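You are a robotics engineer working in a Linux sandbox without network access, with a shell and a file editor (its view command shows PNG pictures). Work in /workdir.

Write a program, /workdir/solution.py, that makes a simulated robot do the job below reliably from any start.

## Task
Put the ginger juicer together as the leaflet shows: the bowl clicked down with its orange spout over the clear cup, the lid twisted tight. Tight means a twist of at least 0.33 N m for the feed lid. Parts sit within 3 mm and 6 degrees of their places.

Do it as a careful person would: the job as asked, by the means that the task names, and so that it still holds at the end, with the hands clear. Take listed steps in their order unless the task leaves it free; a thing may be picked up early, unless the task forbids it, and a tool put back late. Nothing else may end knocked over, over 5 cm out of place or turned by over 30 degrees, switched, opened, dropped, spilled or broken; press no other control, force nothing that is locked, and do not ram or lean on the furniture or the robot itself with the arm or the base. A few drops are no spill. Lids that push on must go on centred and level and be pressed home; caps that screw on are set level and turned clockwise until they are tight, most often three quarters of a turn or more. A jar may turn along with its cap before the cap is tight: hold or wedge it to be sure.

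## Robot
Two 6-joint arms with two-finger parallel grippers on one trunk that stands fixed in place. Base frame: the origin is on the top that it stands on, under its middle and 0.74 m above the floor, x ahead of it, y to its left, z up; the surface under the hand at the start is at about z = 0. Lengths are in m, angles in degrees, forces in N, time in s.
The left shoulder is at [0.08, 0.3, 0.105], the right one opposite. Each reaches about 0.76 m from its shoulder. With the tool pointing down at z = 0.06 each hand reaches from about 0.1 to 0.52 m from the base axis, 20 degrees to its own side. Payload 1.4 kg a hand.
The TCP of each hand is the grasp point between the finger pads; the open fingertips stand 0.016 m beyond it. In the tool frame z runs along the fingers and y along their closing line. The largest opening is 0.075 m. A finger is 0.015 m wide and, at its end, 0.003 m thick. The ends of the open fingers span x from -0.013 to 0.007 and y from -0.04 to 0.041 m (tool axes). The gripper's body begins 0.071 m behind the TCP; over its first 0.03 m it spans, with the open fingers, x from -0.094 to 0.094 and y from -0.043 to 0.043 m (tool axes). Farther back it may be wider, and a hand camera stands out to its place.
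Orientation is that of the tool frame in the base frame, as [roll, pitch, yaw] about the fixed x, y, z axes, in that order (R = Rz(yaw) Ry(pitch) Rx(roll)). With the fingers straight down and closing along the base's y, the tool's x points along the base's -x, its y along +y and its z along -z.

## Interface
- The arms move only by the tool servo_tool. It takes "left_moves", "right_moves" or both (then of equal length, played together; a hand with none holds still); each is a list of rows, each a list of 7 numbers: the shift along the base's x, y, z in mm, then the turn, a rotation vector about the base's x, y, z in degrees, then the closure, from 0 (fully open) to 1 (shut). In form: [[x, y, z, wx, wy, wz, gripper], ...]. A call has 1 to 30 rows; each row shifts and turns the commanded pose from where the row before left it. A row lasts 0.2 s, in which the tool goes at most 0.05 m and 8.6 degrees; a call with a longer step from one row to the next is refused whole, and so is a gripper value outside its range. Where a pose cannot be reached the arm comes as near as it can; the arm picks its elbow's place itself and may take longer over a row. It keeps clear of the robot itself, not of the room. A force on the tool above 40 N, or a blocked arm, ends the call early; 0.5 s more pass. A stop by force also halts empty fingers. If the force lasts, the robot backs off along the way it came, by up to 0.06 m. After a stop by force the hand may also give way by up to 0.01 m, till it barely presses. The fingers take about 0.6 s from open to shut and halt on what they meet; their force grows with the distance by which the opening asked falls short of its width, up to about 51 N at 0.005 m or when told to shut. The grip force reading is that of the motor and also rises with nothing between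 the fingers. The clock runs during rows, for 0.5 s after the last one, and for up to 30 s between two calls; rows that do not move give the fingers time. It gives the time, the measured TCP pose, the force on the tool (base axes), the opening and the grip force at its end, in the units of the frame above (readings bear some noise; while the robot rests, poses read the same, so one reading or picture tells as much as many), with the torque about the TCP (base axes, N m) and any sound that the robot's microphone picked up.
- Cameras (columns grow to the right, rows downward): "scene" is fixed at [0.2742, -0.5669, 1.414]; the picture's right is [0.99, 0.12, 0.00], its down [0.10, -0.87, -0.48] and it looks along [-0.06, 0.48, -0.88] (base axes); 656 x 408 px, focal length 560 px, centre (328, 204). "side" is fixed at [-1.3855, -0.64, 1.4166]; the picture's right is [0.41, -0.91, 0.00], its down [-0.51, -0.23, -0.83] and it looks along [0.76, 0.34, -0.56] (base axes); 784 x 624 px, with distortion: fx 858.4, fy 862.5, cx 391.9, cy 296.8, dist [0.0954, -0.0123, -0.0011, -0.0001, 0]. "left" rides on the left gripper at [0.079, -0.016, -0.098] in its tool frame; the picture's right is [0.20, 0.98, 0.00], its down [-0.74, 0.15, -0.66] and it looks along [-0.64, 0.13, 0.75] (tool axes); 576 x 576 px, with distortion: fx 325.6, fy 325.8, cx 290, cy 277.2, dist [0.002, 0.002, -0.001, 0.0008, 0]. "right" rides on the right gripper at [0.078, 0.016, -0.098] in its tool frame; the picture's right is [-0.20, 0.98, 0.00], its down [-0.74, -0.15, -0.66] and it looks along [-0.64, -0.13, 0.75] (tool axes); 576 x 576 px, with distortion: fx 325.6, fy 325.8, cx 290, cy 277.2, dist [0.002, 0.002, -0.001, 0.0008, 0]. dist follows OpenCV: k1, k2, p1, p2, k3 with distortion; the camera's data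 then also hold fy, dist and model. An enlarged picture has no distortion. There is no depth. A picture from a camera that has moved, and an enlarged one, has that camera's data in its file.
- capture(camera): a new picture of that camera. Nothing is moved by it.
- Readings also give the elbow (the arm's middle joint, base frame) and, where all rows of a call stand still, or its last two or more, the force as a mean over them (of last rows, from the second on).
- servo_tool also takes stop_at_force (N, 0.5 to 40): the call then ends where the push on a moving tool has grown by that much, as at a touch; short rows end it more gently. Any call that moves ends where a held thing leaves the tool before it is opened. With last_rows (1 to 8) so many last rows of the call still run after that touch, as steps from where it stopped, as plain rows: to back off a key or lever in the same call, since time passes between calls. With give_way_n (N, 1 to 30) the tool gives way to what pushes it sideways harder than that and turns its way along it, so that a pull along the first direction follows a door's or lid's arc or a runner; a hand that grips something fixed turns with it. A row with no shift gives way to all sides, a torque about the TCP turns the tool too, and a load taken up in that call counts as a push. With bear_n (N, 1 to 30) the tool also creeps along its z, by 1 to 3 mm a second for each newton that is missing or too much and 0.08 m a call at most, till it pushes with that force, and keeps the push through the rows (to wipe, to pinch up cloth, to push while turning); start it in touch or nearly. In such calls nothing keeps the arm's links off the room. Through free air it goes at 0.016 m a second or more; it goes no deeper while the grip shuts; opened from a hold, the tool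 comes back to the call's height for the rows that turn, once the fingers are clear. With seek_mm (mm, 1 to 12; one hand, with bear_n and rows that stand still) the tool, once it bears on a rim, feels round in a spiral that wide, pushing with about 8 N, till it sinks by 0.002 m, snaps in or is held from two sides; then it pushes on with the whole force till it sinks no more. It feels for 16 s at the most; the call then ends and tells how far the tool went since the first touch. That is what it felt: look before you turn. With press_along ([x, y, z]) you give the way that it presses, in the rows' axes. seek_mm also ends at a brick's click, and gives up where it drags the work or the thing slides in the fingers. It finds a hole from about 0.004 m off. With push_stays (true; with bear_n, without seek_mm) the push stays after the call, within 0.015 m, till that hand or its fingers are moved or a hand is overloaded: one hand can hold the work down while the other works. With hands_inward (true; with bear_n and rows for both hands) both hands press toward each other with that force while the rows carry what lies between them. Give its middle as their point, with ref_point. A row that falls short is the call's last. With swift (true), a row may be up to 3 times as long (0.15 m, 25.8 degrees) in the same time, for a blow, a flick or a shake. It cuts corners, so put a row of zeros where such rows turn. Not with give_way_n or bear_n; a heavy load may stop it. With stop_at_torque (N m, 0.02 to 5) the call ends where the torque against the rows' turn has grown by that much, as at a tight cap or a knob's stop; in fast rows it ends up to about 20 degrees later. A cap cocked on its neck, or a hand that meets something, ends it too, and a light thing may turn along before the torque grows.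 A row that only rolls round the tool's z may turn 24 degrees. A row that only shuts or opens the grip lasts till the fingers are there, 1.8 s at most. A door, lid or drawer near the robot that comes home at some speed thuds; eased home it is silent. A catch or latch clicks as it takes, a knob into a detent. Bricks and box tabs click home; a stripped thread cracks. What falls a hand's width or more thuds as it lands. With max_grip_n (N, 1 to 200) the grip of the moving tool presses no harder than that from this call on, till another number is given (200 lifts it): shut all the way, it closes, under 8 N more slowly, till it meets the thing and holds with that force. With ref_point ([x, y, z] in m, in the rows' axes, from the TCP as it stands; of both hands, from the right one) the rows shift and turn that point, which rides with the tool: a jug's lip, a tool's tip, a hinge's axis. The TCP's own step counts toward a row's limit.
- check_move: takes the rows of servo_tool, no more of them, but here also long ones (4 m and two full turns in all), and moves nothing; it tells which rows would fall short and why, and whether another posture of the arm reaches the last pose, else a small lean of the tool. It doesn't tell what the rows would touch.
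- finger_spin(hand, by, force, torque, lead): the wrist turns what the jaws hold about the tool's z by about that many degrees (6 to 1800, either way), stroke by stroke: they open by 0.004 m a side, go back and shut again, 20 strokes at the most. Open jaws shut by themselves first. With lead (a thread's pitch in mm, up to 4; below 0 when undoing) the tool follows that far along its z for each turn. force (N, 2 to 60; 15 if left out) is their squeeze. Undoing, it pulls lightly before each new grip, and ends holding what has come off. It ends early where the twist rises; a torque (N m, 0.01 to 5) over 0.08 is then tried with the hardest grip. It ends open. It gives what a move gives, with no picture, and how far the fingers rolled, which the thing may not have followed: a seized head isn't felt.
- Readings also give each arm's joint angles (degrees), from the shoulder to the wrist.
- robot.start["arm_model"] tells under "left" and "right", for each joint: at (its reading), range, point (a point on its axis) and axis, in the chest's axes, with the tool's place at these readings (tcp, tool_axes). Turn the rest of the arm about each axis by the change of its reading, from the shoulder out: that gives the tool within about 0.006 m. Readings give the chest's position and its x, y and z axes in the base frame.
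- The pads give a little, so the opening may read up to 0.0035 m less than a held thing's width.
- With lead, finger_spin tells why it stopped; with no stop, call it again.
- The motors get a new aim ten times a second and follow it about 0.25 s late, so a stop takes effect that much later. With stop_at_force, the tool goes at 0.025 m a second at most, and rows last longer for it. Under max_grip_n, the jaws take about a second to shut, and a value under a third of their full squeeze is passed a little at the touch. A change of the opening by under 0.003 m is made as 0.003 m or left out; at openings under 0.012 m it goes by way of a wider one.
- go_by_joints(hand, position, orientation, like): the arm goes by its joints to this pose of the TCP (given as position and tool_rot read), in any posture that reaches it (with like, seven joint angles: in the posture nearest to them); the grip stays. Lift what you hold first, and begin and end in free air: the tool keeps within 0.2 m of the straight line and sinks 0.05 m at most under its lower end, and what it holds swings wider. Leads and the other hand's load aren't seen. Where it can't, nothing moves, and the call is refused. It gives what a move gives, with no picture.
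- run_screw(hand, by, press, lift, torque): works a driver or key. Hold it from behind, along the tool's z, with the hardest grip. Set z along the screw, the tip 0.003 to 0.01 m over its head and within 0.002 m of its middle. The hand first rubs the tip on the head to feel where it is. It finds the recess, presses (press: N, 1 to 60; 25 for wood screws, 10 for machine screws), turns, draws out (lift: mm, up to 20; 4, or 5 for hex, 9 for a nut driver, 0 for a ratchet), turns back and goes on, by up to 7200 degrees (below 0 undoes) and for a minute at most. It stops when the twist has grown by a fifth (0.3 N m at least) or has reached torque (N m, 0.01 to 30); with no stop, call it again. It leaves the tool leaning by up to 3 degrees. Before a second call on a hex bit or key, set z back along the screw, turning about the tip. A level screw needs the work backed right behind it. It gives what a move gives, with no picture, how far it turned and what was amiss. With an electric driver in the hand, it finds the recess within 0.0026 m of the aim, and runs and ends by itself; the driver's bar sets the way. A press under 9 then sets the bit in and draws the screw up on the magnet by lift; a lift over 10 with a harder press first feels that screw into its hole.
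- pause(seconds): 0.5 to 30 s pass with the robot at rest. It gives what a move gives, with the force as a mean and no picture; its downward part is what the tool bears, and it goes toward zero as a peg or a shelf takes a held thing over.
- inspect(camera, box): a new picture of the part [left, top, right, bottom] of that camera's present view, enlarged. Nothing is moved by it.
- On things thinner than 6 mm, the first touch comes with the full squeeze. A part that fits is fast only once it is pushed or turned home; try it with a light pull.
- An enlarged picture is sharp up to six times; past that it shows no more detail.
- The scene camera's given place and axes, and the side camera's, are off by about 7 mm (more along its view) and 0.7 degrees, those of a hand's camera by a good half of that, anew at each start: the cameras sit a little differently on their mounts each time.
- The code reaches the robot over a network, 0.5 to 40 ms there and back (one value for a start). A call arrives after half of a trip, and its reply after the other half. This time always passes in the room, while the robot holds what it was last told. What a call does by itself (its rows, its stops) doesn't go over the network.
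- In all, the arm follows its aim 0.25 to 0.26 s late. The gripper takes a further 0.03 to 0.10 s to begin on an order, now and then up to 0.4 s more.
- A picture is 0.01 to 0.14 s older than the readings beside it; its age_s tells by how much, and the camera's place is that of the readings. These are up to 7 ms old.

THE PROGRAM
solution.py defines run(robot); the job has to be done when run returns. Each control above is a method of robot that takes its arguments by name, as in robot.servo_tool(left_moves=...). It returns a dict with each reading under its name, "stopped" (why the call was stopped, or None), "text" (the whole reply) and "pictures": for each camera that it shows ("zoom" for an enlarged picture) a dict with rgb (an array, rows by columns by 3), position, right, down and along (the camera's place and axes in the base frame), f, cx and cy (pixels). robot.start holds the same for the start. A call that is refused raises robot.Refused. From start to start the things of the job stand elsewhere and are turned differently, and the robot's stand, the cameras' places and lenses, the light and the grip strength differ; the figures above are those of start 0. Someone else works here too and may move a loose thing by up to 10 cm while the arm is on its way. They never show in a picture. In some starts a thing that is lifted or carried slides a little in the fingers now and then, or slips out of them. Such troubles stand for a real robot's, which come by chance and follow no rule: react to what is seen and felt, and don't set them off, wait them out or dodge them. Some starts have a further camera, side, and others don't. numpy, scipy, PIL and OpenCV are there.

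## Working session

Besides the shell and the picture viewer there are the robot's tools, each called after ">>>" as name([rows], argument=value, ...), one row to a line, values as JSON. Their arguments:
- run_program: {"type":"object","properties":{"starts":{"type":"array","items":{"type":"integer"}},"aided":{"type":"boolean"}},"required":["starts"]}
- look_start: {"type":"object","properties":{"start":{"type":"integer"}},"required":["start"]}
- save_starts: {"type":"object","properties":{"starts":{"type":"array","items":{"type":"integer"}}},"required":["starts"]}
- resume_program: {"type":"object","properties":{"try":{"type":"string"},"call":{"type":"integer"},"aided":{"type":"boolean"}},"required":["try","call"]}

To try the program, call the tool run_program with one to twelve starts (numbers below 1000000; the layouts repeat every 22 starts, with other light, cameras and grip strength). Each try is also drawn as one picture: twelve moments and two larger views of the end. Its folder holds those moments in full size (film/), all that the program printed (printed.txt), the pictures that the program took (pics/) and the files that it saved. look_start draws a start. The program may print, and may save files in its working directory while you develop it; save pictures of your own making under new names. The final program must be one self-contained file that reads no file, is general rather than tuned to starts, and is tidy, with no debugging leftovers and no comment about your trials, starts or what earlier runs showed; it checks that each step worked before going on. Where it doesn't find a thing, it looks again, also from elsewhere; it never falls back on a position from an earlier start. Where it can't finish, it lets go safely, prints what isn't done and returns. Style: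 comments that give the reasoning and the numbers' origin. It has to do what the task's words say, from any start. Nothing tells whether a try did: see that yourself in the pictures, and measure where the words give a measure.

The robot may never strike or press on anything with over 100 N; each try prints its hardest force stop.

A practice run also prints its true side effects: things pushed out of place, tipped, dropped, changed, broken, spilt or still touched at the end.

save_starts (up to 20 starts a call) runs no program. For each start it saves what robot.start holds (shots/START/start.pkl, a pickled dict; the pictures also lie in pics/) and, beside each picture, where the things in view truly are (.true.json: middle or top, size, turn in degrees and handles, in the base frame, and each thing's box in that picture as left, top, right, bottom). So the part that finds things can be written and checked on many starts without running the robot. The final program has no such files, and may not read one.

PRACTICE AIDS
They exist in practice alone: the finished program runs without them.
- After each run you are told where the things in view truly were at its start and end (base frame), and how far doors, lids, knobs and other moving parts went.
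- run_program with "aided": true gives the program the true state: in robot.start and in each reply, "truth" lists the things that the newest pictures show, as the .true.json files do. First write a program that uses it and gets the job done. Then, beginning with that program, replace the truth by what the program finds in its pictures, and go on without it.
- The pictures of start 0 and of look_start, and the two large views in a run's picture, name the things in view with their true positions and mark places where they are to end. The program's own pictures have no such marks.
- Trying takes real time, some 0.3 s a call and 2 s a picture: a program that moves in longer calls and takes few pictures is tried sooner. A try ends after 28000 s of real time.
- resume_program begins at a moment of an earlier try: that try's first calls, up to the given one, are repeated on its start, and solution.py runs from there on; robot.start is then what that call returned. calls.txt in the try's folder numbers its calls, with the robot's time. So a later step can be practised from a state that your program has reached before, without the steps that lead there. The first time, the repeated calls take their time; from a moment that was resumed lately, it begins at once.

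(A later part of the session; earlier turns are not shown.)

View /tmp/s161.png

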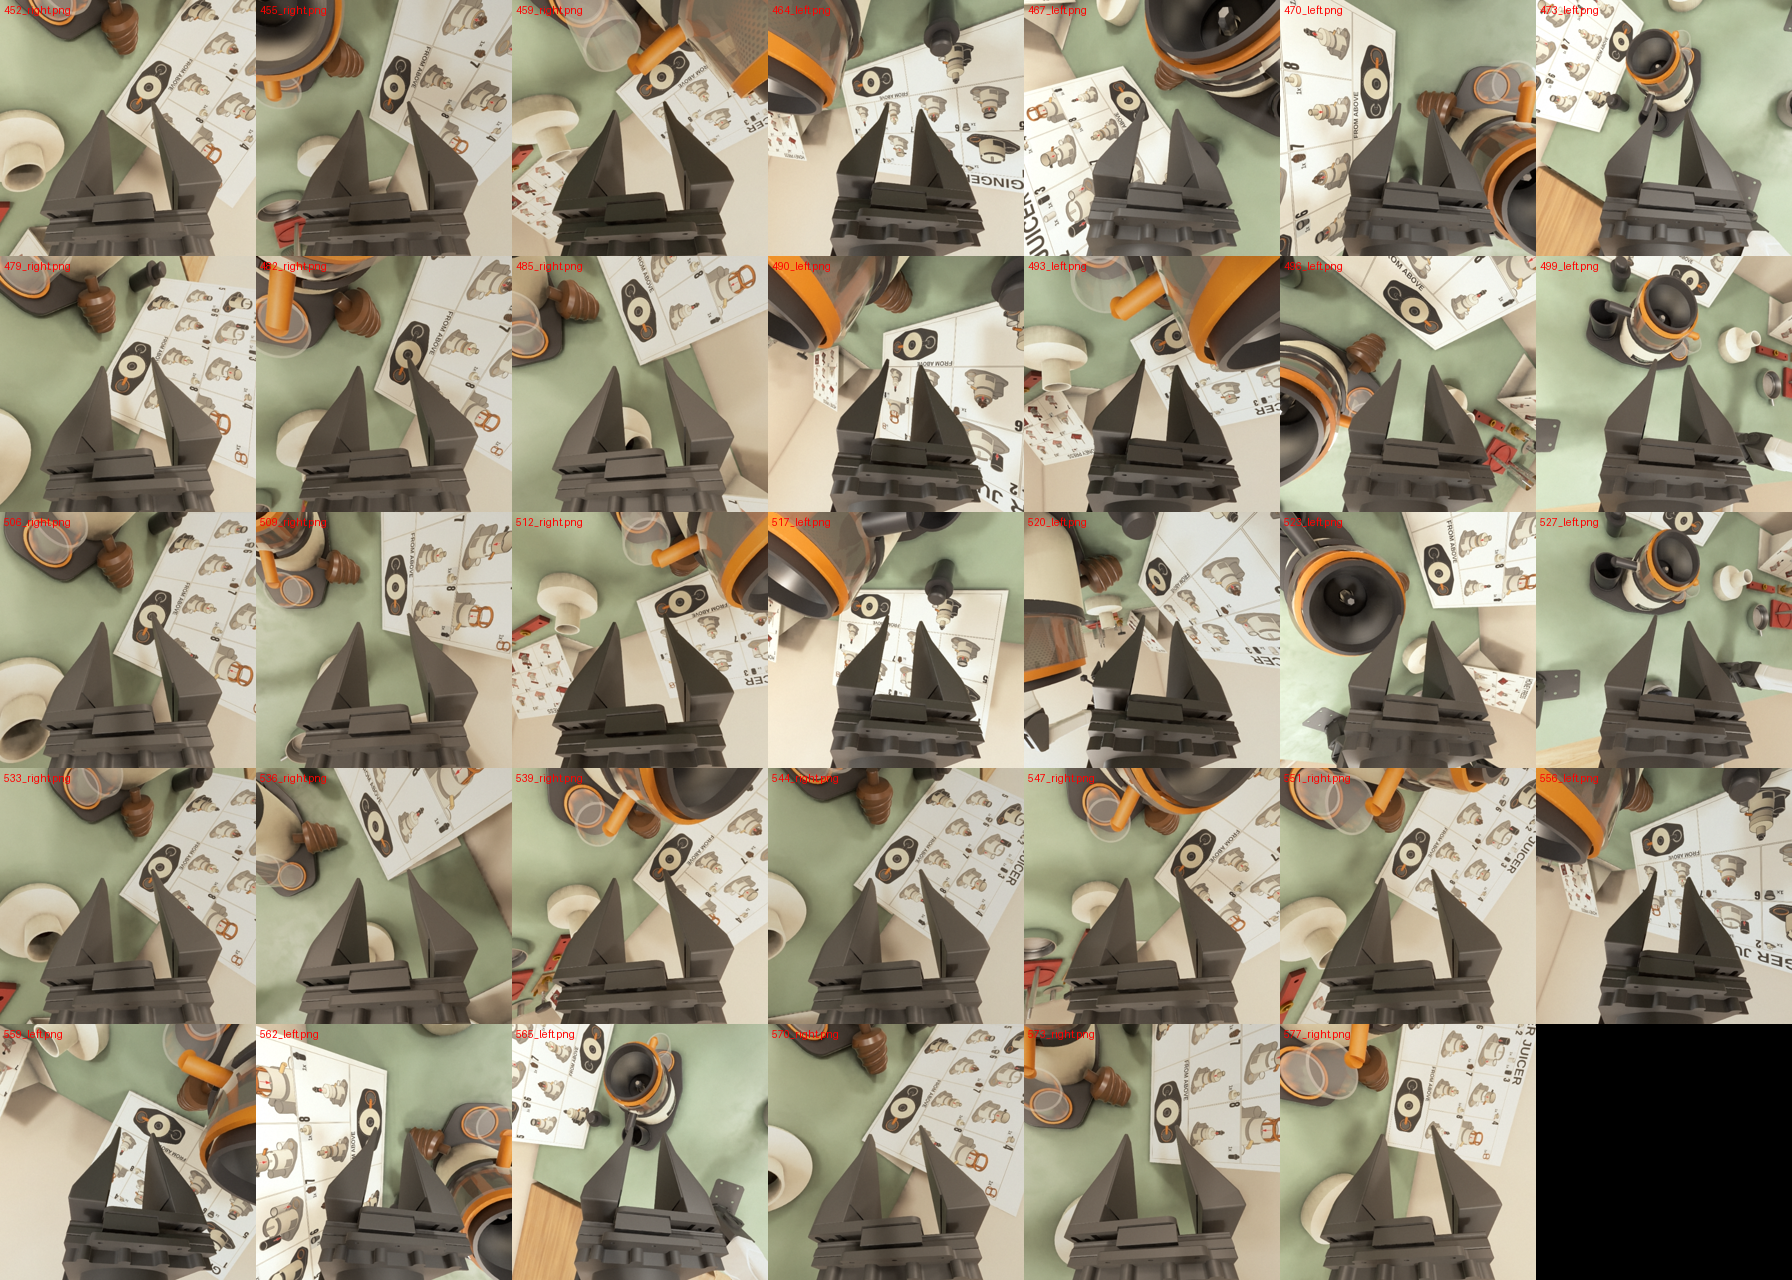

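```bash
cd /workdir/src; cat p2_shapes.py
```

```text
# ---------------------------------------------------------------------------------------------
# The things' shapes, measured in enlarged pictures from many sides
# ---------------------------------------------------------------------------------------------

# A tint weighs red, green and blue so that a body comes out higher than what lies behind it.
DARK, PALE, RUDDY, BROWN, CLEAR = (-1, -1, -1), (1, 0, 0), (1, -1, 0), (1, -1.45, 0), (0, 0, 0)


class Lathed:
    """A body of revolution about the z of frame `at`.

    profile: corners (radius, z), counter-clockwise, so that the outside is met going up.
    quiet:   corners that make no edge in a picture.
    rough:   sides whose silhouette is not the profile's.
    gap:     half the width of a cut right through the body along x.
    """

    def __init__(self, profile, tint, at=np.eye(4), quiet=(), rough=(), gap=0):
        self.profile = np.array(profile, float) * MM
        self.tint, self.at, self.quiet, self.rough, self.gap = tint, at, quiet, rough, gap * MM
        self.sides = np.roll(self.profile, -1, 0) - self.profile
        self.normals = unit(self.sides[:, ::-1] * [1, -1])

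    def edges(self, eye, step):
        """Points on the rims and flanks seen from eye: place, tangent, normal, whether on the silhouette."""
        eye = carry(inverse(self.at), eye[None])[0]
        eye_radius, eye_angle = max(length(eye[:2]), 1e-6), np.arctan2(eye[1], eye[0])
        rows = [np.zeros((0, 9))]  # radius, z, angle; tangent (out, up, around); normal (out, up); silhouette
        for i, (corner, side, normal) in enumerate(zip(self.profile, self.sides, self.normals)):
            if corner[0] > 0 and i not in self.quiet:
                count = max(8, int(2 * np.pi * corner[0] / step))
                rim = np.tile(np.r_[corner, 0, 0, 0, 1, unit(normal + self.normals[i - 1]), 0], (count, 1))
                rim[:, 2] = (np.arange(count) + 0.37 * i) * 2 * np.pi / count
                to_eye = np.c_[eye_radius * np.cos(rim[:, 2] - eye_angle), np.full(count, eye[2])] - corner
                rim[:, 8] = (to_eye @ normal > 0) != (to_eye @ self.normals[i - 1] > 0)
                rows.append(rim)
            if normal[0] > 0.2 and i not in self.rough:
                # The silhouette lies where the line of sight is square to the normal.
                cos = (normal @ corner - normal[1] * eye[2]) / (normal[0] * eye_radius)
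                count = round(length(side) / step)
                for sign in (-1, 1) if abs(cos) < 0.98 and count else ():
                    line = np.tile(np.r_[corner, eye_angle + sign * np.arccos(cos), unit(side), 0, normal, 1],
                                   (count, 1))
                    line[:, :2] += np.outer((np.arange(count) + 0.5) / count, side)
                    rows.append(line)
        rows = np.vstack(rows)
        rows = rows[abs(rows[:, 0] * np.sin(rows[:, 2])) >= self.gap]
        r, z, angle, out, up, around, n_out, n_up, silhouette = rows.T
        c, s, R = np.cos(angle), np.sin(angle), self.at[:3, :3].T
        return (carry(self.at, np.c_[r * c, r * s, z]),
                np.c_[out * c - around * s, out * s + around * c, up] @ R,
                np.c_[n_out * c, n_out * s, n_up] @ R, silhouette > 0)

    def hides(self, points, eye):
        """Whether the line from each point to the eye crosses one of the profile's cones."""
        if self.tint == CLEAR:
            return np.zeros(len(points), bool)
        local = carry(inverse(self.at), np.vstack([points, eye]))
        (x, y, z), (dx, dy, dz) = local[:-1].T[..., None], (local[-1] - local[:-1]).T[..., None]
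        (r0, z0), (dr, rise) = self.profile.T, self.sides.T
        rise = np.where(rise == 0, 2e-5, rise)  # a flat ring is taken as a very flat cone
        e, f = r0 + dr / rise * (z - z0), dr / rise * dz
        a, b, c = dx * dx + dy * dy - f * f, x * dx + y * dy - e * f, x * x + y * y - e * e
        with np.errstate(invalid="ignore", divide="ignore"):
            t = (-b + np.multiply.outer([-1, 1], np.sqrt(b * b - a * c))) / a
        u = (z + t * dz - z0) / rise
        return ((t > 0) & (t < 1) & (u >= 0) & (u <= 1)).any((0, 2))


class Slab:
    """A flat thing with a clockwise outline in the xy plane of frame `at`; it hides nothing."""

    def __init__(self, outline, thickness, tint, at=np.eye(4)):
        self.corners, self.thickness = np.array(outline, float) * MM, thickness * MM
        self.tint, self.at = tint, at

    def edges(self, eye, step):
        eye = carry(inverse(self.at), eye[None])[0]
        rows = []
        for start, end in zip(self.corners, np.roll(self.corners, -1, 0)):
            along = unit(end - start)
            normal = np.array([-along[1], along[0]])
            # The silhouette is the lower edge on the near side and the upper edge on the far side.
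            z, up = (0.3 * MM, -1) if (eye[:2] - start) @ normal > 0 else (self.thickness - 0.4 * MM, 1)
            count = max(1, round(length(end - start) / step))
            rows += [[*(start + u * (end - start)), z, *along, 0, *normal, up]
                     for u in (np.arange(count) + 0.5) / count]
        rows, R = np.array(rows), self.at[:3, :3].T
        return carry(self.at, rows[:, :3]), rows[:, 3:6] @ R, unit(rows[:, 6:]) @ R, np.ones(len(rows), bool)

    def hides(self, points, eye):
        return np.zeros(len(points), bool)


def tube(inner, outer, low, high, tint, **options):
    return Lathed([(outer, low), (outer, high), (inner, high), (inner, low)], tint, **options)


def spout(sign, tint):
    return Lathed([(0, 58), (7.3, 58), (7.3, 100), (0, 100)], tint, quiet=(1, 2),
                  at=frame(spin(1, sign * np.pi / 2), (0, 0, 10 * MM)))


RING_OFFSET = 108 * MM  # from the base's axis to each cup's ring; the orange one lies toward +x
CUP = [(0, 0), (25.8, 0), (28.5, 80), (25.8, 80), (23.5, 2), (0, 2)]
PLATE_QUARTER = np.array([(48, 76), (56, 74.5), (125, 50), (135, 45), (142, 37), (146, 24)])
PLATE_HALF = np.vstack([PLATE_QUARTER, PLATE_QUARTER[::-1] * [1, -1]])
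MOTOR = Lathed([(0, 12), (68.2, 12), (64.8, 115), (0, 115)], PALE, quiet=(2,))
BOWL = [tube(55, 58, 5, 66, CLEAR, quiet=(0, 3)),
        Lathed([(9.5, 0), (58, 0), (58, 5), (34.5, 5), (34.5, 11), (31.5, 11), (31.5, 5), (9.5, 5)],
               DARK, quiet=(0, 3, 6))]
SPOUTS = [spout(1, RUDDY), spout(-1, DARK)]
LEAFLET_WIDTH, LEAFLET_SLOPE, LEAFLET_LEAN = 424, 302, 28.3 * DEG

# Every shape stands on z = 0 about its own z axis. The bowl's orange spout points along +x.
SHAPES = {
    "motor": [MOTOR, tube(59.5, 64.7, 115, 127.5, DARK)],
    "base": [MOTOR, tube(59.5, 64.7, 115, 127.5, DARK, gap=14),
             Slab(np.vstack([PLATE_HALF, -PLATE_HALF]), 12, DARK),
             tube(28, 31.5, 12, 16, CLEAR, quiet=(0, 3), at=frame(p=(RING_OFFSET, 0, 0))),
             tube(28, 31.5, 12, 16, CLEAR, quiet=(0, 3), at=frame(p=(-RING_OFFSET, 0, 0)))],
    "juice cup": [Lathed(CUP, CLEAR)],
    "pulp cup": [Lathed(CUP, DARK, quiet=(4,))],
    "round of the bowl": BOWL,
    "spouts": SPOUTS,
    "bowl": BOWL + SPOUTS,
    "cage": [tube(48.9, 53.8, 0, 8, RUDDY), tube(48.9, 53.8, 60, 70, RUDDY)],
    "strainer": [Lathed([(9, 0), (30, 0), (30, 10), (45.5, 62), (47, 62), (47, 80), (43, 80), (43, 62),
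                         (27, 10), (27, 3), (9, 3)], DARK, quiet=(0, 3, 9))],
    "auger": [Lathed([(0, 0), (23, 0), (30.4, 54), (26, 61), (9, 63), (9, 82), (0, 82)], BROWN, rough=(1,))],
    "lid": [Lathed([(59.5, 0), (62.5, 0), (62.5, 36.5), (24.2, 46.5), (24.2, 100), (21.2, 100),
                    (21.2, 43), (59.5, 33)], PALE, quiet=(0, 7))],
    "pusher": [Lathed([(0, 0), (19, 0), (19, 55), (24, 55), (24, 61), (13, 61), (14.4, 80.4), (12, 83),
                       (0, 83)], DARK, quiet=(2,))],
    # The printed face rises from the leaflet's y axis and leans back toward +x.
    "leaflet": [Slab(grid([0, LEAFLET_SLOPE], [-LEAFLET_WIDTH / 2, LEAFLET_WIDTH / 2])[[0, 1, 3, 2]], 0.7, PALE,
                     at=frame(spin(1, LEAFLET_LEAN - np.pi / 2)))],
}

# For keeping clear, each thing is a set of tubes along its z: x, y, inner and outer radius, z from, z to.
BULK = {name: np.array(tubes, float) * MM for name, tubes in {
    # The robot's own stand: each arm's foot on its plate, the camera mast, and all behind it, where the mast leans.
    "stand": [(60, y, 0, 48, 0, 130) for y in (-300, 300)] + [(58, y, 0, 42, 0, 12) for y in (-362, -238, 238, 362)]
             + [(0, 0, 0, 52, 0, 90), (-20, 0, 0, 45, 0, 300), (-290, 0, 0, 260, 0, 900)],
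    "base": [(0, 0, 0, 68, 0, 115), (0, 0, 59, 66, 115, 128), (0, 0, 0, 8, 115, 151),
             (-100, 0, 0, 55, 0, 16), (100, 0, 0, 55, 0, 16), (-35, 0, 0, 76, 0, 12), (35, 0, 0, 76, 0, 12)],
    "juice cup": [(0, 0, 25, 28.5, 0, 80)],
    "pulp cup": [(0, 0, 25, 28.5, 0, 80)],
    "bowl": [(0, 0, 55, 58, 0, 66), (0, 0, 0, 58, 0, 11)]
            + [(x, 0, 0, 10, 0, 18) for x in (-100, -84, -68, 68, 84, 100)],
    "cage": [(0, 0, 49, 54, 0, 70)],
    "strainer": [(0, 0, 43, 47, 62, 80), (0, 0, 0, 45, 0, 55)],
    "auger": [(0, 0, 0, 33, 0, 57), (0, 0, 0, 26, 57, 62), (0, 0, 0, 9, 62, 82)],
    "lid": [(0, 0, 0, 62.5, 0, 40), (0, 0, 0, 45, 40, 46), (0, 0, 0, 24.2, 46, 100)],
    "pusher": [(0, 0, 0, 19, 0, 55), (0, 0, 0, 24, 55, 61), (0, 0, 0, 14.4, 61, 83)],
}.items()}
STAND = {"stand": np.eye(4)}


def height_of(name):
    return BULK[name][:, 5].max()


def middle_of(name):
    return frame(p=height_of(name) / 2 * UP)


def upside_down(name):
    return frame(spin(0, np.pi), height_of(name) * UP)


def points_on(tubes):
    """Points on the outside of some tubes."""
    points = []
    for x, y, _, radius, low, high in tubes:
        angle, z = grid(np.linspace(0, 2 * np.pi, 3 + int(radius / (6 * MM)), endpoint=False),
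                        np.linspace(low, high, 1 + int(np.ceil((high - low) / (40 * MM))))).T
        points.append(np.c_[x + radius * np.cos(angle), y + radius * np.sin(angle), z])
    return np.vstack(points)


def lowest(name, pose):
    return carry(pose, points_on(BULK[name]))[:, 2].min()


@dataclass
class Part:
    """How a loose part is held and where it belongs; lengths in mm, forces in N."""
    name: str
    wall: float     # radius of the wall that is pinched; 0 where the fingers span the part
    tips: float     # height on the part down to which the fingertips reach
    opening: float  # of the fingers as they come and go
    width: float    # what the opening reads with the part held
    force: float    # of the grip
    weight: float
    seat: tuple     # x and z of its place in the base's frame
    gates: tuple    # heights over its place, just short of a tight spot, each with how well it is lined up there
    drop: float     # the height over its place at which it is let go
    slant: float    # the most that it may seem to lean when in its place, in degrees
    swing: int = 0  # by how many times 10 degrees it may have to be turned either way to go in
    tilt: int = 70  # by how many degrees at most the fingers are tilted from its axis
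    by_foot: bool = False  # whether it is held from its lower end; tips is then counted from its top


# In the leaflet's order. The cage and the strainer stand only 9 and 10 mm proud of what surrounds
# them, so the fingers may reach no deeper. The lid's seat is the start of its thread. The strainer
# and the lid are let go just over their last tight spot: free, they centre themselves from 2.5 mm off.
# A part that rests on a rim leans by 3 degrees, a cup by 4.4; the auger's flights blur its lean.
PARTS = {part.name: part for part in (
    Part("juice cup", 0, 52, 75, 54.5, 18, 0.3, (108, 12), ((7.5, 1.5),), 0.5, 3.2),
    Part("pulp cup", 0, 52, 75, 54.5, 18, 0.3, (-108, 12), ((7.5, 1.5),), 0.5, 3.2),
    Part("bowl", 56.5, 42, 32, 3.5, 50, 1.2, (0, 115), ((39.5, 2.2), (16, 1.5)), 2.5, 2.2),
    Part("cage", 51.3, 59.5, 30, 3.5, 50, 0.3, (0, 120), ((64.5, 1.3),), 3, 2.2),
    Part("strainer", 45, 68.5, 30, 3.5, 50, 0.6, (0, 120), ((34.5, 2.0), (10, 2.0)), 10, 2.2),
    Part("auger", 0, 65, 44, 17, 50, 2.0, (0, 124), ((30.5, 2.0),), 1, 6, swing=3),
    Part("lid", 0, 70, 75, 47.5, 50, 1.0, (0, 175), ((7, 1.3),), 7, 2.2),
    Part("pusher", 0, 65.5, 56, 27, 40, 0.5, (0, 216.5), ((58.5, 2.0),), 1.5, 3.2))}
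# The bowl clicks only under a push through its middle: with the fingertips on its floor, astride the shaft.
BOWL_FLOOR = replace(PARTS["bowl"], wall=0, tips=5, opening=36)
# A part that has tipped over needs steeper grips, but on all except the cups a shoulder is soon in the way.
TIPPED = {name: replace(part, tilt=130 if "cup" in name else 95) for name, part in PARTS.items()}
BY_THE_FOOT = {name: replace(TIPPED[name], wall=0, tips=tips, opening=75, width=width, by_foot=True)
               for name, tips, width in (("juice cup", 52, 53), ("pulp cup", 52, 53), ("strainer", 71, 59))}


def place_of(name, base):
    x, z = PARTS[name].seat
    return base @ frame(p=(x * MM, 0, z * MM))
```

```bash
cd /workdir/src; cat p5_scene.py p7_cell.py
```

```text
# ---------------------------------------------------------------------------------------------
# Finding the things
# ---------------------------------------------------------------------------------------------

TABLE = np.array([(0.0, -0.55), (0.58, 0.55)])  # the part of the top that the hands reach
LEAFLET_AREA = np.array([(0.44, -0.3), (0.64, 0.4)])
ON_TABLE = spread((10, 10, 0.3), (0, 0, 0))     # how a round thing on the table may differ from a guess
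UPRIGHT = np.eye(4)[None]


def loose_spread(name, shift, tilt):
    """How far a part may be from a guess (mm, degrees). Only the bowl shows which way it is turned."""
    return spread(shift, (tilt, tilt, 3 * (name == "bowl")))


def on_axis(pose, poses):
    """Those things that are stacked with one at this pose."""
    return {name: T for name, T in poses.items() if name in BULK and length((T - pose)[:2, 3]) < 20 * MM}


def candidates(views, name, area, count, attitudes=UPRIGHT, heights=(0,), free=None):
    """The likeliest poses of a thing within an area of the table, 20 mm or more apart; free tells possible places."""
    # Within a tile of 0.1 m the thing's outline hardly changes, so it is worked out once a tile.
    moves = frame(p=grid(*[np.arange(-0.05, 0.05, 4.8 * MM)] * 2, heights))
    tiles = np.ceil((area[1] - area[0]) / 0.1 - 1e-6).astype(int)
    found = []
    for steps in grid(*(np.arange(n) - (n - 1) / 2 for n in tiles)):
        tile = frame(p=[*(area.mean(0) + 0.1 * steps), 0])
        shifts = moves[free((tile @ moves)[:, :3, 3])] if free else moves
        for attitude in attitudes if len(shifts) else ():
            scores = scan(views, name, {name: tile @ attitude}, inverse(attitude) @ shifts @ attitude, 3 * MM)
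            found += [(scores[k], tile @ shifts[k], attitude) for k in np.argsort(-scores)[:60] if scores[k] > 0]
    kept = []
    for _, place, attitude in sorted(found, key=lambda item: -item[0]):
        if len(kept) < count and all(length((place - other)[:2, 3]) >= 20 * MM for other, _ in kept):
            kept.append((place, attitude))
    return [place @ attitude for place, attitude in kept]


def on_its_side(name):
    """The attitudes of a part that has tipped over: it rests so that its middle is lowest."""
    radius, z = np.vstack([body.profile for body in SHAPES[name][:2]]).T
    angles = np.arange(70, 96) * DEG
    heights = (np.outer(np.sin(angles), radius) - np.outer(np.cos(angles), z - height_of(name) / 2)).max(1)
    lying = frame(spin(1, angles[heights.argmin()]), heights.min() * UP) @ inverse(middle_of(name))
    return frame(spin(2, np.arange(0, 360, 15) * DEG)) @ lying


def end_for_end(name, pose):
    """The pose after half a turn about the plumb line through the part's middle."""
    plumb = frame(p=(pose @ middle_of(name))[:3, 3])
    return turned(plumb, np.pi) @ inverse(plumb) @ pose


def over_its_place(views, name, shape, known):
    """The likeliest poses of a part that has fallen into its place, or has stuck on the way there."""
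    shifts, leans = np.arange(-16, 17, 8) * MM, np.arange(-20, 21, 10) * DEG
    moves = middle_of(name) @ twist(grid(shifts, shifts, [0], leans, leans, [0])) @ inverse(middle_of(name))
    poses = raised(place_of(name, known["base"]), np.arange(0, 71, 7) * MM)
    scores = np.array([scan(views, shape, {**known, shape: pose}, moves, 3 * MM) for pose in poses])
    return [poses[k] @ moves[scores[k].argmax()] for k in np.argsort(-scores.max(1))[:4]]


def around(point, reach):
    return np.array([point[:2] - reach, point[:2] + reach])


def facing_orange(views, pose, spots):
    """The pose or its half turn, whichever puts the spots (own frame) on orange; None if that is unclear."""
    shares = []
    for T in (pose, turned(pose, np.pi)):
        red, _, blue = np.vstack([view.colours(carry(T, spots)) for view in views]).T
        shares.append(np.mean(red > 1.5 * blue + 0.1) if len(red) else 0.0)
    return turned(pose, np.pi * np.argmax(shares)) if abs(shares[0] - shares[1]) > 0.2 else None


def room_at(points, poses):
    """The distance from the points to the nearest thing; a hollow one counts as full."""
    tubes = Room.bulk_of(poses)
    tubes[:, 6] *= tubes[:, 6] > 0.1
    return Room.distance(points, tubes)


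def room_for(name, places, poses):
    """The gap between a part set down at these places and what else stands on the table."""
    return room_at(places + 10 * MM * UP, poses) - BULK[name][:, 3].max()


def find(views, name, known, area, fallen=False):
    """Seeks a thing in the area, clear of the known ones; its pose or None.

    It stands upright on the table, unless it may have fallen.
    """
    def may_stand(places):
        return room_for(name, places, known) > -12 * MM

    def may_lie(places):
        unlike, shown = np.sum([view.off_colour(places + 25 * MM * UP) for view in bare], axis=0)
        clear = (room_at(places + 35 * MM * UP, known) > 10 * MM) & (places[:, 0] < known["leaflet"][0, 3] - 20 * MM)
        return clear & (unlike > 0.3 * (shown + 0.5))

    def fits(views, guesses, loose, credit=1.0):
        for guess in guesses:
            result = fit(views, {**known, shape: guess}, {shape: loose}, camera_spread=spread(1.5, 0.3))
            support, seen = credit * result.support[shape], result.seen[shape]
            # In well seen things the support is 0.32 or more if they are true, 0.24 at most if they are false.
            if support > 0.29 and seen > 1.3:
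                yield support * min(seen, 3) ** 0.5, result.poses[shape]

    shape = "round of the bowl" if name == "bowl" else name
    blanked = [view.leaving_out(on_axis(known["base"], known)) for view in views]
    if name == "leaflet":
        guesses = candidates(blanked, shape, area, 5, frame(spin(2, np.arange(-8, 9, 2) * DEG)))
        found = list(fits(views, guesses, spread((15, 15, 1), (0, 0, 3))))
    else:
        guesses = candidates(blanked, shape, area, 12 if name == "juice cup" else 5, free=may_stand)
        found = [(merit, pose) for merit, pose in fits(views, guesses, ON_TABLE) if may_stand(pose[:3, 3])]
    if fallen:
        # With more ways to lie and to move, a false fit gains more support. So all known things
        # are blanked out, and only what differs from the mat in colour is looked into.
        bare = [view.leaving_out({**STAND, **known}) for view in views]
        guesses = candidates(bare, shape, area, 6, [*on_its_side(name), upside_down(name)], free=may_lie)
        guesses += [end_for_end(name, guess) for guess in guesses]
        found += fits(bare, guesses, spread(10, (8, 8, 0)), credit=0.9)
        found += fits(views, over_its_place(views, name, shape, known), spread(10, (8, 8, 0)), credit=0.9)
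    if not found:
        return None
    pose = max(found, key=lambda item: item[0])[1]
    if name != "bowl":
        return pose
    pose = max(turned(pose, np.arange(0, 180, 3) * DEG),
               key=lambda T: scan(blanked, "spouts", {"spouts": T}, np.eye(4)[None], 2 * MM)[0])
    pose = fit(views, {**known, name: pose}, {name: loose_spread(name, 2, 0)}).poses[name]
    return facing_orange(views, pose, grid(np.arange(66, 96, 4), [0], [10]) * MM)


def sight_base(view, area):
    """The base's frame in the camera's, with its information matrix, from one picture; or None.

    The camera may be off by 6 degrees, so the base may seem to float and to lean. First its round
    motor is sought, then its turn and lean about the collar.
    """
    collar = frame(p=(0, 0, 0.12))
    angles = np.arange(-6, 7, 3) * DEG
    leans = collar @ twist(grid([0], [0], [0], angles, angles, angles[1:-1])) @ inverse(collar)

    def refined(pose):
        return fit([view], {"base": pose}, {"base": spread(30, 6)}, reach=8 * MM, camera_spread=spread(0, 0))

    def merit(result):
        return result.support["base"] * min(result.seen["base"], 0.6)

    fits = []
    for motor in candidates([view], "motor", area, 3, heights=np.arange(-30, 31, 15) * MM):
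        poses = turned(motor, np.arange(0, 180, 9) * DEG)
        scores = np.array([scan([view], "base", {"base": pose}, leans, 4 * MM) for pose in poses])
        k, m = np.unravel_index(scores.argmax(), scores.shape)
        fits.append(refined(poses[k] @ leans[m]))
    if not fits:
        return None
    # A fit can catch on the wrong one of two close rims; nudging it shakes it loose.
    for nudge in np.vstack([np.eye(6)[2:5], -np.eye(6)[2:5]]) * spread(12, 4):
        fits.append(refined(max(fits, key=merit).poses["base"] @ collar @ twist(nudge) @ inverse(collar)))
    best = max(fits, key=merit)
    if best.support["base"] < 0.52 or best.seen["base"] < 0.5:  # true fits reach 0.57, false ones 0.5
        return None
    return inverse(view.camera) @ best.poses["base"], best.information["base"]


def calibrate(arms, sightings):
    """Fits the arms' errors and the base's place to all sightings; returns the base's frame.

    The base looks the same after half a turn, so each sighting is taken the nearer way round.
    """
    first = standing(sightings[0][0].camera @ sightings[0][1])
    terms = []
    for view, relative, information in sightings:
        half = frame(spin(2, np.pi * (abs(wrap(heading(view.camera @ relative) - heading(first))) > np.pi / 2)))
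        covariance = np.linalg.inv(information) + np.diag(spread(1.0, 0.15) ** 2)
        terms.append((view, inverse(relative), half, np.linalg.inv(np.linalg.cholesky(covariance))))

    def misfits(x):
        for arm, errors in zip(arms, x[3:].reshape(2, -1)):
            arm.errors = errors * ERROR_SIZES
        base = first @ frame(spin(2, x[2] * DEG), (x[0] * MM, x[1] * MM, 0))
        return base, np.array([whiten @ untwist(back @ inverse(view.camera) @ base @ half)
                               for view, back, half, whiten in terms])

    def residuals(x):
        misfit = misfits(x)[1]
        # A false sighting must not drag the rest along.
        return np.r_[(misfit / (1 + length(misfit)[:, None] ** 2 / 25) ** 0.25).ravel(), x[:3] / 1000, x[3:]]

    start = np.r_[0, 0, 0, np.concatenate([arm.errors / ERROR_SIZES for arm in arms])]
    return misfits(least_squares(residuals, start, max_nfev=25).x)[0]


# ---------------------------------------------------------------------------------------------
# The two arms at work
# ---------------------------------------------------------------------------------------------

def sharpness(camera, points):
    """From 0 to 1: how well things at these points show. The clear cup's thin rims fade beyond 0.35 m."""
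    return np.interp(length(camera[..., None, :3, 3] - points), (0.35, 0.7), (1, 0))


class Cell:
    def __init__(self, robot):
        self.robot = robot
        self.arms = [Arm(robot, "left"), Arm(robot, "right")]
        self.poses = {}      # of all that is known and not in a hand
        self.views = []      # of the table, taken since anything on it last moved
        self.sightings = []  # of the base
        self.rng = np.random.default_rng(0)

    def other(self, arm):
        return self.arms[arm is self.arms[0]]

    def room(self, arm):
        """Until the base is found, the arms stay above its height."""
        return Room(arm, self.other(arm), self.poses, DECK if "base" in self.poses else height_of("base") + 10 * MM)

    def travel(self, arm, goal):
        """Goes to a posture by a free way, and creeps the last degrees so as to get there exactly."""
        waypoints = np.vstack([arm.q, self.room(arm).route(goal, self.rng)])
        last = waypoints[-1] - waypoints[-2]
        waypoints[-1] -= last * min(1.0, 2 * DEG / max(abs(last).max(), 1e-6))
        arm.glide(waypoints[1:], learn=False, rest=0, pace=0.7 if arm.held else 1.0)
        arm.glide([goal], learn=False)
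        miss = untwist(inverse(arm.tool(goal)) @ arm.tool())
        if length(miss[:3]) > 20 * MM or length(miss[3:]) > 7 * DEG:
            raise Trouble(f"the {arm.name} arm did not get where it was sent")

    def park(self, arm):
        if abs(arm.q - PARKED).max() > 5 * DEG:
            self.travel(arm, PARKED)

    def park_both(self):
        """One arm may be boxed in by the other; then it goes last."""
        first, second = sorted(self.arms, key=lambda arm: length(arm.q - PARKED))
        with suppress(NoWay):
            self.park(first)
        self.park(second)
        self.park(first)

    def picture(self, arm, point=None, radius=None):
        """The hand camera's whole view, or an enlargement of a ball of this radius about a point."""
        if point is None:
            picture = self.robot.capture(camera=arm.name)["pictures"][arm.name]
        else:
            local = carry(inverse(arm.camera()), point[None])[0]
            size = arm.window.free.shape[0]
            half = np.clip(arm.window.focal[0] * radius * length(local) / local[2] ** 2, size / 8, size / 2)
            middle = np.clip(arm.window.project(local), half, size - half)
            box = np.r_[middle - half, middle + half].astype(int).tolist()
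            picture = self.robot.inspect(camera=arm.name, box=box)["pictures"]["zoom"]
        view, other = View(picture, arm), self.other(arm)
        upper_arm = np.column_stack(arm.balls(arm.q, np.zeros((0, 4))))[:len(LINK_BALLS[0])]
        other_arm = np.column_stack(other.balls(other.q, hand_balls(other.side, other.width)))
        view.blank_out(arm.width, np.vstack([upper_arm, other_arm]))
        return view

    def viewpoints(self, arm, targets, distances, elevations, leeway):
        """Random postures from which a target is seen at a distance and an elevation within these ranges.

        The fingers leave the upper half of the picture free. The target is within leeway of its
        middle, which is 24 degrees above the camera's axis. All angles are in degrees.
        """
        count = 60000  # some hundredths of them can be reached
        ranges = np.array([(0, 360), elevations, (0, 360), (24 - leeway / 2, 24 + leeway / 2), (-leeway, leeway)])
        azimuth, elevation, roll, above, beside = self.rng.uniform(*ranges.T * DEG, (count, 5)).T
        R = spin(2, azimuth) @ spin(1, np.pi / 2 + elevation) @ spin(2, roll)
        places = self.rng.choice(targets, count) - self.rng.uniform(*distances, (count, 1)) * R[:, :, 2]
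        postures = arm.posture(frame(R @ spin(0, -above) @ spin(1, beside), places) @ inverse(arm.mount))
        return postures[joint_room(postures) > 6 * DEG]

    def in_sight(self, arm, postures, points):
        """For each posture, which of the points are in the picture and not behind the fingers."""
        local = carry(inverse(arm.camera(postures)), points)
        return arm.window.shows(arm.window.project(local)) & (local[..., 2] > 0.05)

    def best_free(self, arm, postures, merit, room):
        """The numbers of the best 300 or so postures that are free, a long way there counting against them."""
        order = np.argsort(length(postures - arm.q) / (360 * DEG) - merit)
        free = []
        for batch in np.array_split(order, len(order) // 500 + 1):
            if len(free) < 300:
                free += list(batch[room.clearance(postures[batch], arm.hand()) > TRAVEL_MARGIN + 8 * MM])
        return np.array(free, int)

    def go_to_first(self, arm, postures):
        """Goes to the first of the postures to which a way is found."""
        for _ in range(5):
            if len(postures):
                try:
                    return self.travel(arm, postures[0])
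                except NoWay:
                    postures = postures[length(postures - postures[0]) > 40 * DEG]
        raise NoWay(f"no place for the {arm.name} camera to look from")

    def look_over(self, arm, target=None, area=TABLE):
        """One more picture of the table, unlike the earlier ones and of what they missed."""
        cells, covered = self.coverage(area)
        if target is None:
            targets = self.rng.choice(cells, 30, p=0.3 ** covered / (0.3 ** covered).sum())
        else:
            targets = [target + 0.06 * UP]
        postures = self.viewpoints(arm, targets, (0.28, 0.46), (28, 80), 8)
        gain = (self.in_sight(arm, postures, cells) * sharpness(arm.camera(postures), cells)) @ 0.4 ** covered
        novelty = np.min([np.full(len(postures), 70 * DEG)]
                         + [length(postures - view.q) for view in self.views if view.arm is arm], axis=0)
        merit = gain / max(gain.max(initial=0), 1e-6) + novelty / (50 * DEG)
        self.go_to_first(arm, postures[self.best_free(arm, postures, merit, self.room(arm))])
        self.views.append(self.picture(arm))
        return self.views[-1]

    def coverage(self, area):
        """Points over the table, and in how many of the views each shows well."""
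        cells = grid(*(np.arange(low + 0.03, high, 0.05) for low, high in area.T), [0.04])
        cells = cells[Room.distance(cells, Room.bulk_of({})) > 30 * MM]
        if "base" in self.poses:
            cells = cells[length(cells - self.poses["base"][:3, 3]) > 0.1]
        covered = np.zeros(len(cells))
        for view in self.views:
            shown = view.shows(view.project(carry(inverse(view.camera), cells)))
            if "base" in self.poses:
                near = carry(inverse(self.poses["base"]), np.vstack([cells, view.camera[:3, 3]]))
                shown &= ~MOTOR.hides(near[:-1], near[-1])
            covered += shown * sharpness(view.camera, cells)
        return cells, covered

    def learn(self, arm):
        """Learns an arm's errors from seven sightings of the base, in postures as unlike as may be."""
        for y in np.tile([0.05, 0.2, -0.15, 0.0, 0.35, -0.3], 2) * arm.side:
            count = sum(view.arm is arm for view, _, _ in self.sightings)
            if count == 7:
                return
            known = "base" in self.poses
            target = self.poses["base"][:3, 3] if known else np.array([0.3, y, 0])
            view = self.look_over(arm, target)
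            if count == 0:
                arm.mount = find_mount([arm.window, view], FULL_WIDTH)
            sighting = sight_base(view, around(target, 0.05 if count else 0.1) if known else TABLE)
            if sighting:
                self.sightings.append((view, *sighting))
                self.poses["base"] = calibrate(self.arms, self.sightings)
        if count < 5:
            raise Trouble(f"the base is not to be made out with the {arm.name} camera")

    def survey(self):
        """Lifts the hands, learns the arms' errors and looks over the whole table."""
        for arm in self.arms:
            if not self.views:
                # The hands start low. They can only rise if the fingers swing outward as they go.
                start = arm.tool()[:3, 3]
                arm.take_stock(self.robot.pause(seconds=0.5))
                arm.play(arm.line(frame(tool_axes(0, 25 * DEG), (start[0] - 0.04, start[1], 0.25))))
        for arm in self.arms:
            self.park(self.other(arm))
            self.learn(arm)
            for _ in range(3):
                self.look_over(arm)
        # The base's own frame has the orange ring on its +x side.
        ring = np.array([RING_OFFSET, 0, 16 * MM]) + 30 * MM * spin(2, TURNS)[:, :, 0]
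        base = facing_orange(self.views, self.poses["base"], ring)
        if base is not None:
            self.poses["base"] = base
        return base is not None

    def seek(self, name, area, fallen=False):
        """Finds a thing in the views; takes more of them, with either arm and ever wider, until it shows."""
        near, far = sorted(self.arms, key=lambda arm: length(foot(arm.side)[:2] - area.mean(0)))
        for attempt, arm in enumerate((near, far, near, far, near, far, None)):
            pose = find(self.views, name, self.poses, area, fallen) if len(self.views) > 2 else None
            if pose is not None:
                self.poses[name] = pose
                return
            if arm is None:
                self.views = []  # it may have been moved between them, so the next search starts afresh
                raise Trouble(f"the {name} is not to be seen")
            if attempt == 2 and name in PARTS:
                area = TABLE
            self.park(self.other(arm))
            with suppress(NoWay):  # close to its own foot, an arm has few places to look from
                for _ in range(3):
                    self.look_over(arm, area=area)
                if fallen and attempt:
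                    self.look_over(arm, place_of(name, self.poses["base"])[:3, 3])
```

```bash
cd /workdir/src; cat dv.py; cat dry4.py; cat t35.py; cat dry.py | head -80
```

```text
import sys,pickle,time,glob,json; sys.path.insert(0,'/workdir')
from solution import *
from builtins import print
np.set_printoptions(precision=3, suppress=True, linewidth=220)
class Fake:
    Refused=KeyboardInterrupt
    def __init__(s,start): s.start=start
def dots(im,uv,c=(255,0,255),r=6):
    for p in uv: cv2.circle(im,(int(p[0]*8),int(p[1]*8)),r,c,-1,cv2.LINE_AA,3)
def draw(v,poses,names=None,step=0.004,mask=True):
    im=np.ascontiguousarray(v.image[...,::-1].clip(0,255).astype(np.uint8))
    if mask: im[cv2.morphologyEx(v.free,cv2.MORPH_GRADIENT,np.ones((2,2),np.uint8))>0]=(255,128,0)
    for n in names or poses:
        P,*_=outline(n,poses,v.camera,step); uv=v.project(carry(inverse(v.camera)@poses[n],P)); dots(im,uv[v.shows(uv)])
    return im
def sheet(ims,cols,path='/tmp/a.png',size=None):
    if size: ims=[cv2.resize(i,(size,size*i.shape[0]//i.shape[1]),interpolation=cv2.INTER_AREA) for i in ims]
    ims=list(ims)
    while len(ims)%cols: ims.append(np.zeros_like(ims[0]))
    cv2.imwrite(path,np.vstack([np.hstack(ims[i:i+cols]) for i in range(0,len(ims),cols)]))
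NAMES={'pulp cup':'pulp cup','juice cup':'juice cup','wiper cage':'cage','cone strainer':'strainer','juicer auger':'auger','juicer pusher':'pusher','juicer bowl':'bowl','feed lid':'lid','juicer base':'base','juicer leaflet':'leaflet'}
def truth(start):
    TR={t['name']:t for f in glob.glob(f'/workdir/shots/{start%22}/pics/*.true.json') for t in json.load(open(f))['things']}
    o={NAMES[n]:frame(spin(2,TR[n]['yaw']*DEG),[*TR[n]['centre'][:2],0]) for n in NAMES if n in TR}
    o['leaflet']=turned(o['leaflet'],np.pi/2)@frame(p=(-.090,0,0)); return o
class Sim:
    """kinematic stand-in for the robot"""
    def __init__(s,start):
        s.start=start; s.T={h:frame(Rotation.from_euler('xyz',start[h+'_tool_rot'],degrees=True).as_matrix(),start[h+'_position']) for h in ('left','right')}
        s.w={h:.075 for h in s.T}; s.calls=0; s.rows=0; s.pics=0
    def servo_tool(s,left_moves=None,right_moves=None,**k):
        s.calls+=1
        for h,m in (('left',left_moves),('right',right_moves)):
            for r in m or ():
                r=np.array(r); assert length(r[:3])<50 and length(r[3:6])<8.6,r; s.rows+=1
                s.T[h]=frame(Rotation.from_rotvec(r[3:6]*DEG).as_matrix()@s.T[h][:3,:3],s.T[h][:3,3]+r[:3]*MM); s.w[h]=.075*(1-r[6])
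        o={'stopped':None,'text':''}
        for h in s.T: o.update({h+'_position':s.T[h][:3,3],h+'_tool_rot':Rotation.from_matrix(s.T[h][:3,:3]).as_euler('xyz',degrees=True),h+'_width':s.w[h]})
        return o
    def capture(s,camera): s.pics+=1; return s.start
def load_survey(path):
    D=pickle.load(open(path,'rb')); cell=Cell(Fake(D['start'])); views=[]
    for a,e,m in zip(cell.arms,D['errors'],D['mounts']):
        a.errors,a.mount=e,m; a.window=View(D['start']['pictures'][a.name],a); a.window.blank_out(FULL_WIDTH,np.zeros((0,4)))
    for cam,pic,st in D['log']:
        for a,(q,w) in zip(cell.arms,st): a.q,a.width=q,w
        cell.robot.capture=lambda camera:{'pictures':{cam:pic}}
        views.append(cell.picture(cell.arms[cam=='right']))
    cell.poses={'base':D['poses']['base']}; cell.views=views
    st=int(path.split('start')[1].split('/')[0]); TR=truth(st); b=D['poses']['base']
    if abs(wrap(heading(b)-heading(TR['base'])))>1.5: b=turned(b,np.pi)
    A=b@inverse(TR['base'])
    return cell,{n:A@T for n,T in TR.items()}

def unpack(path):
    D=pickle.load(open(path,'rb')); st=pickle.load(open('/workdir/shots/0/start.pkl','rb')); cell=Cell(Fake(st)); views=[]
    for a,(e,m) in zip(cell.arms,D['arms']): a.errors,a.mount=e,m
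    for d in D['views']:
        v=View.__new__(View); v.__dict__.update(d); v.arm=cell.arms[d['arm']=='right']; v.image=d['image'].astype(np.float32)
        v.free=np.unpackbits(d['free'])[:v.image[...,0].size].reshape(v.image.shape[:2]); v.fields={}; views.append(v)
    D['views']=views; D['cell']=cell
    return D
def true_poses(D):
    """truth in the calibrated frame"""
    T={n:frame(spin(2,t['yaw']*DEG),[*t['centre'][:2],t['foot_top_z'][0]]) for n,(k,t) in D['truth'].items() if n in BULK}
    A=D['poses']['base']@inverse(T['base']); return {n:A@x for n,x in T.items()}
def restore(path):
    D=pickle.load(open(path,'rb')); job=Job(Fake(pickle.load(open('/workdir/shots/0/start.pkl','rb')))); vars(job).update(D['job'])
    for a,d in zip(job.arms,D['arms']): vars(a).update(d)
    def travel(arm,goal):
        job.room(arm).route(goal,job.rng); arm.q=goal.copy()
    job.travel=travel
    for a in job.arms: a.open_to=lambda w:None
    return job
"""kinematic dry run of the whole job with the truth for eyes"""
from dv import *
import solution as S, builtins
st=pickle.load(open('../shots/0/start.pkl','rb'))
S.print=lambda *a,**k: LOG.append(' '.join(map(str,a))) if str(a[0]).startswith(('TROUBLE','Trying')) else None
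def glide(self,postures,**k):
    self.q=np.array(postures[-1]); self.command=self.q.copy(); COUNT[0]+=1
    if k.get('push',0)>20: self.heard+='snap'
    self.moment=np.array([0,0,(COUNT[1]>20)*.8]); COUNT[1]+=k.get('push',0)==3
Arm.glide=glide; Arm.play=lambda s,c,*a,**k: glide(s,c) if len(c) else None
def open_to(s,w): s.width=w; s.closure=1-w/FULL_WIDTH
def shut(s,f): s.width=s.held.width*MM; s.closure=1
Arm.open_to=open_to; Arm.shut=shut
Job.settle=lambda s:None; Job.picture=lambda s,*a:None
class One(dict):
    def __missing__(s,k): return 1.0
S.fit=lambda views,poses,loose,*a,**k: Fit(poses,One(),One(),{})
S.scan=lambda v,n,p,m,b: np.ones(len(m))
Job.meet_hexagon=lambda s,arm,t:t
_po=Job.post_observer
def po(s,arm,part,target,tools):
    r=_po(s,arm,part,target,tools)
    if r is None: OUT.append('NO OBSERVER'); return r
    o=s.other(arm); mouth=raised(target,part.gates[0][0]*MM); way=(o.camera()-mouth)[:3,3]
    ring=BULK[part.name][:,3].max()*spin(2,TURNS[::3])[:,:,0]; pts=np.vstack([carry(mouth,ring+z*UP) for z in (-.04,0,.04)])
    own=unit((arm.camera()-target)[:2,3])
    OUT.append(f"{part.name[:4]} {arm.name[0]} d{length(way):.2f} e{np.arcsin(unit(way)[2])/DEG:.0f} a{np.arccos(unit(way[:2])@own)/DEG:.0f} s{s.in_sight(o,o.q[None],pts).mean():.1f}")
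    return r
Job.post_observer=po

_r=Room.route
def rr(s,goal,rng):
    try: return _r(s,goal,rng)
    except NoWay:
        if os.environ.get('V'): builtins.print("NOWAY",[sys._getframe(i).f_code.co_name for i in range(1,5)],s.arm.name,s.arm.held and s.arm.held.name,(s.arm.q/DEG).round(),(goal/DEG).round(),s.arm.tool(np.array([s.arm.q,goal]))[:,:3,3].ravel(),s.clearance(np.array([s.arm.q,goal]),s.arm.hand()),(joint_room(np.array([s.arm.q,goal]))/DEG).round(1))
        raise
Room.route=rr
import os
T=[truth(s) for s in range(20)]
def gap(n,poses):
    pts=carry(poses[n],points_on(BULK[n])); g=room_at(pts,apart_from(n,poses)).min()
    return min(g,(Room(None,None,poses).distance_to_leaflet(pts)).min())
if sys.argv[1]=='gaps':
    for n in PARTS: builtins.print(n,np.sort([gap(n,t)/MM for t in T if n in t]).round()[:8])
    sys.exit()
def synth(rng):
    while True:
        b=T[rng.integers(20)]; P={k:b[k] for k in ('base','leaflet')}; ok=True
        for n in sorted(PARTS,key=lambda n:-BULK[n][:,3].max()):
            for _ in range(200):
                t=T[rng.integers(20)]
                if n not in t: continue
                p=t[n].copy(); p[1,3]+=(P['base']-t['base'])[1,3]; p[:2,3]+=rng.normal(size=2)*.02
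                P[n]=turned(p,rng.normal()*.5)
                if gap(n,P)>15*MM and abs(p[1,3])<.47 and p[0,3]>.03: break
            else: ok=False
        if not ok: continue
        n=list(PARTS)[rng.integers(8)]
        for _ in range(50):
            a=rng.uniform(0,7); Q=dict(P); Q[n]=frame(p=np.array([np.cos(a),np.sin(a),0])*rng.uniform(.05,.1))@P[n]
            if gap(n,Q)>10*MM and abs(Q[n][1,3])<.48 and .03<Q[n][0,3]<.53: return Q,n
for s in range(int(sys.argv[1]),int(sys.argv[2])):
    job=Job(Fake(st)); LOG=[]; OUT=[]; COUNT=[0,0]; t=time.time(); rng=np.random.default_rng(s); job.rng=rng
    for a in job.arms: a.q=PARKED.copy(); a.errors=rng.normal(size=18)*ERROR_SIZES*.7
    job.poses,moved=synth(rng); P0=dict(job.poses); job.survey=lambda:True
    def seek(name,area,fallen=False): job.poses[name]=job.lost[name]
    job.seek=seek
    for n in PARTS:
        if n==moved: break
        job.poses[n]=place_of(n,job.poses['base']); job.mounted.append(n)
    ok=job.carry_out(moved,partial(job.mount,PARTS[moved])) and job.carry_out('clear',job.clear_hands)
    builtins.print(s,'OK' if ok else 'FAIL',moved,P0[moved][:2,3].round(3),P0['base'][1,3],f'{time.time()-t:.0f}s','NOOBS'*('NO OBSERVER' in OUT),len(LOG),LOG[-1:])
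    if not ok: pickle.dump((job.poses,P0,moved),open(f'/tmp/synth{s}.pkl','wb'))
    sys.stdout.flush()
from t33 import *
job=Job(Fake(start)); name='juice cup'
files=sorted(glob.glob('/workdir/runs/055*/fit_*.pkl'))[1:7]; grip=None
for f in files:
    D,vs=load(f,job); tool=vs[0].arm.tool(vs[0].q)
    if grip is None: grip=g0=inverse(tool)@D['poses'][name]
    job.poses={k:v for k,v in D['poses'].items() if k!=name}
    p,s=job.measure(vs,name,tool@grip); grip=inverse(tool)@p
    print(f[-8:-4],rel(p,job.poses['base']),round(s,2),'true',D['truth'][name][1]['tilt'])
S,_=load('/workdir/runs/055_start300030/fit_0087.pkl',job); poses=dict(S['poses'])
for a in job.arms: a.q=PARKED
failed=[]
for k in range(5):
    part,arm,g,st=plan(job.arms,PARTS[name],poses,failed); T=poses[name]@inverse(g); failed.append((arm,T))
    print(arm.name,round(180-lean(g)/DEG),T[:3,2],st is not None)
"""kinematic dry run of the whole job with the truth for eyes"""
from dv import *
import solution as S, builtins
st=pickle.load(open('../shots/0/start.pkl','rb'))
S.print=lambda *a,**k: LOG.append(' '.join(map(str,a))) if str(a[0]).startswith(('TROUBLE','Trying')) else None
def glide(self,postures,**k):
    self.q=np.array(postures[-1]); self.command=self.q.copy(); COUNT[0]+=1
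    if k.get('push',0)>20: self.heard+='snap'
    self.moment=np.array([0,0,(COUNT[1]>20)*.8]); COUNT[1]+=k.get('push',0)==3
Arm.glide=glide; Arm.play=lambda s,c,*a,**k: glide(s,c) if len(c) else None
def open_to(s,w): s.width=w; s.closure=1-w/FULL_WIDTH
def shut(s,f): s.width=s.held.width*MM; s.closure=1
Arm.open_to=open_to; Arm.shut=shut
Job.settle=lambda s:None; Job.picture=lambda s,*a:None
class One(dict):
    def __missing__(s,k): return 1.0
S.fit=lambda views,poses,loose,*a,**k: Fit(poses,One(),One(),{})
S.scan=lambda v,n,p,m,b: np.ones(len(m))
Job.meet_hexagon=lambda s,arm,t:t
_po=Job.post_observer
def po(s,arm,part,target,tools):
    r=_po(s,arm,part,target,tools)
    if r is None: OUT.append('NO OBSERVER'); return r
    o=s.other(arm); mouth=raised(target,part.gates[0][0]*MM); way=(o.camera()-mouth)[:3,3]
    ring=BULK[part.name][:,3].max()*spin(2,TURNS[::3])[:,:,0]; pts=np.vstack([carry(mouth,ring+z*UP) for z in (-.04,0,.04)])
    own=unit((arm.camera()-target)[:2,3])
    OUT.append(f"{part.name[:4]} {arm.name[0]} d{length(way):.2f} e{np.arcsin(unit(way)[2])/DEG:.0f} a{np.arccos(unit(way[:2])@own)/DEG:.0f} s{s.in_sight(o,o.q[None],pts).mean():.1f}")
    return r
Job.post_observer=po
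seed=int(sys.argv[1])
for s in map(int,sys.argv[2:]) if sys.argv[2:] else range(20):
    job=Job(Fake(st)); LOG=[]; OUT=[]; COUNT=[0,0]; t=time.time(); rng=np.random.default_rng(seed*100+s); job.rng=rng
    for a in job.arms: a.q=PARKED.copy(); a.errors=rng.normal(size=18)*ERROR_SIZES*.7
    job.poses=truth(s); job.survey=lambda:True
    steps=list(job.steps())
    while steps and job.carry_out(*steps[0]): steps.pop(0)
    left=[t for t,_ in steps]
    builtins.print(s,'LEFT',left,f'{time.time()-t:.0f}s',' | '.join(OUT)); [builtins.print('    ',l) for l in LOG]; sys.stdout.flush()
```

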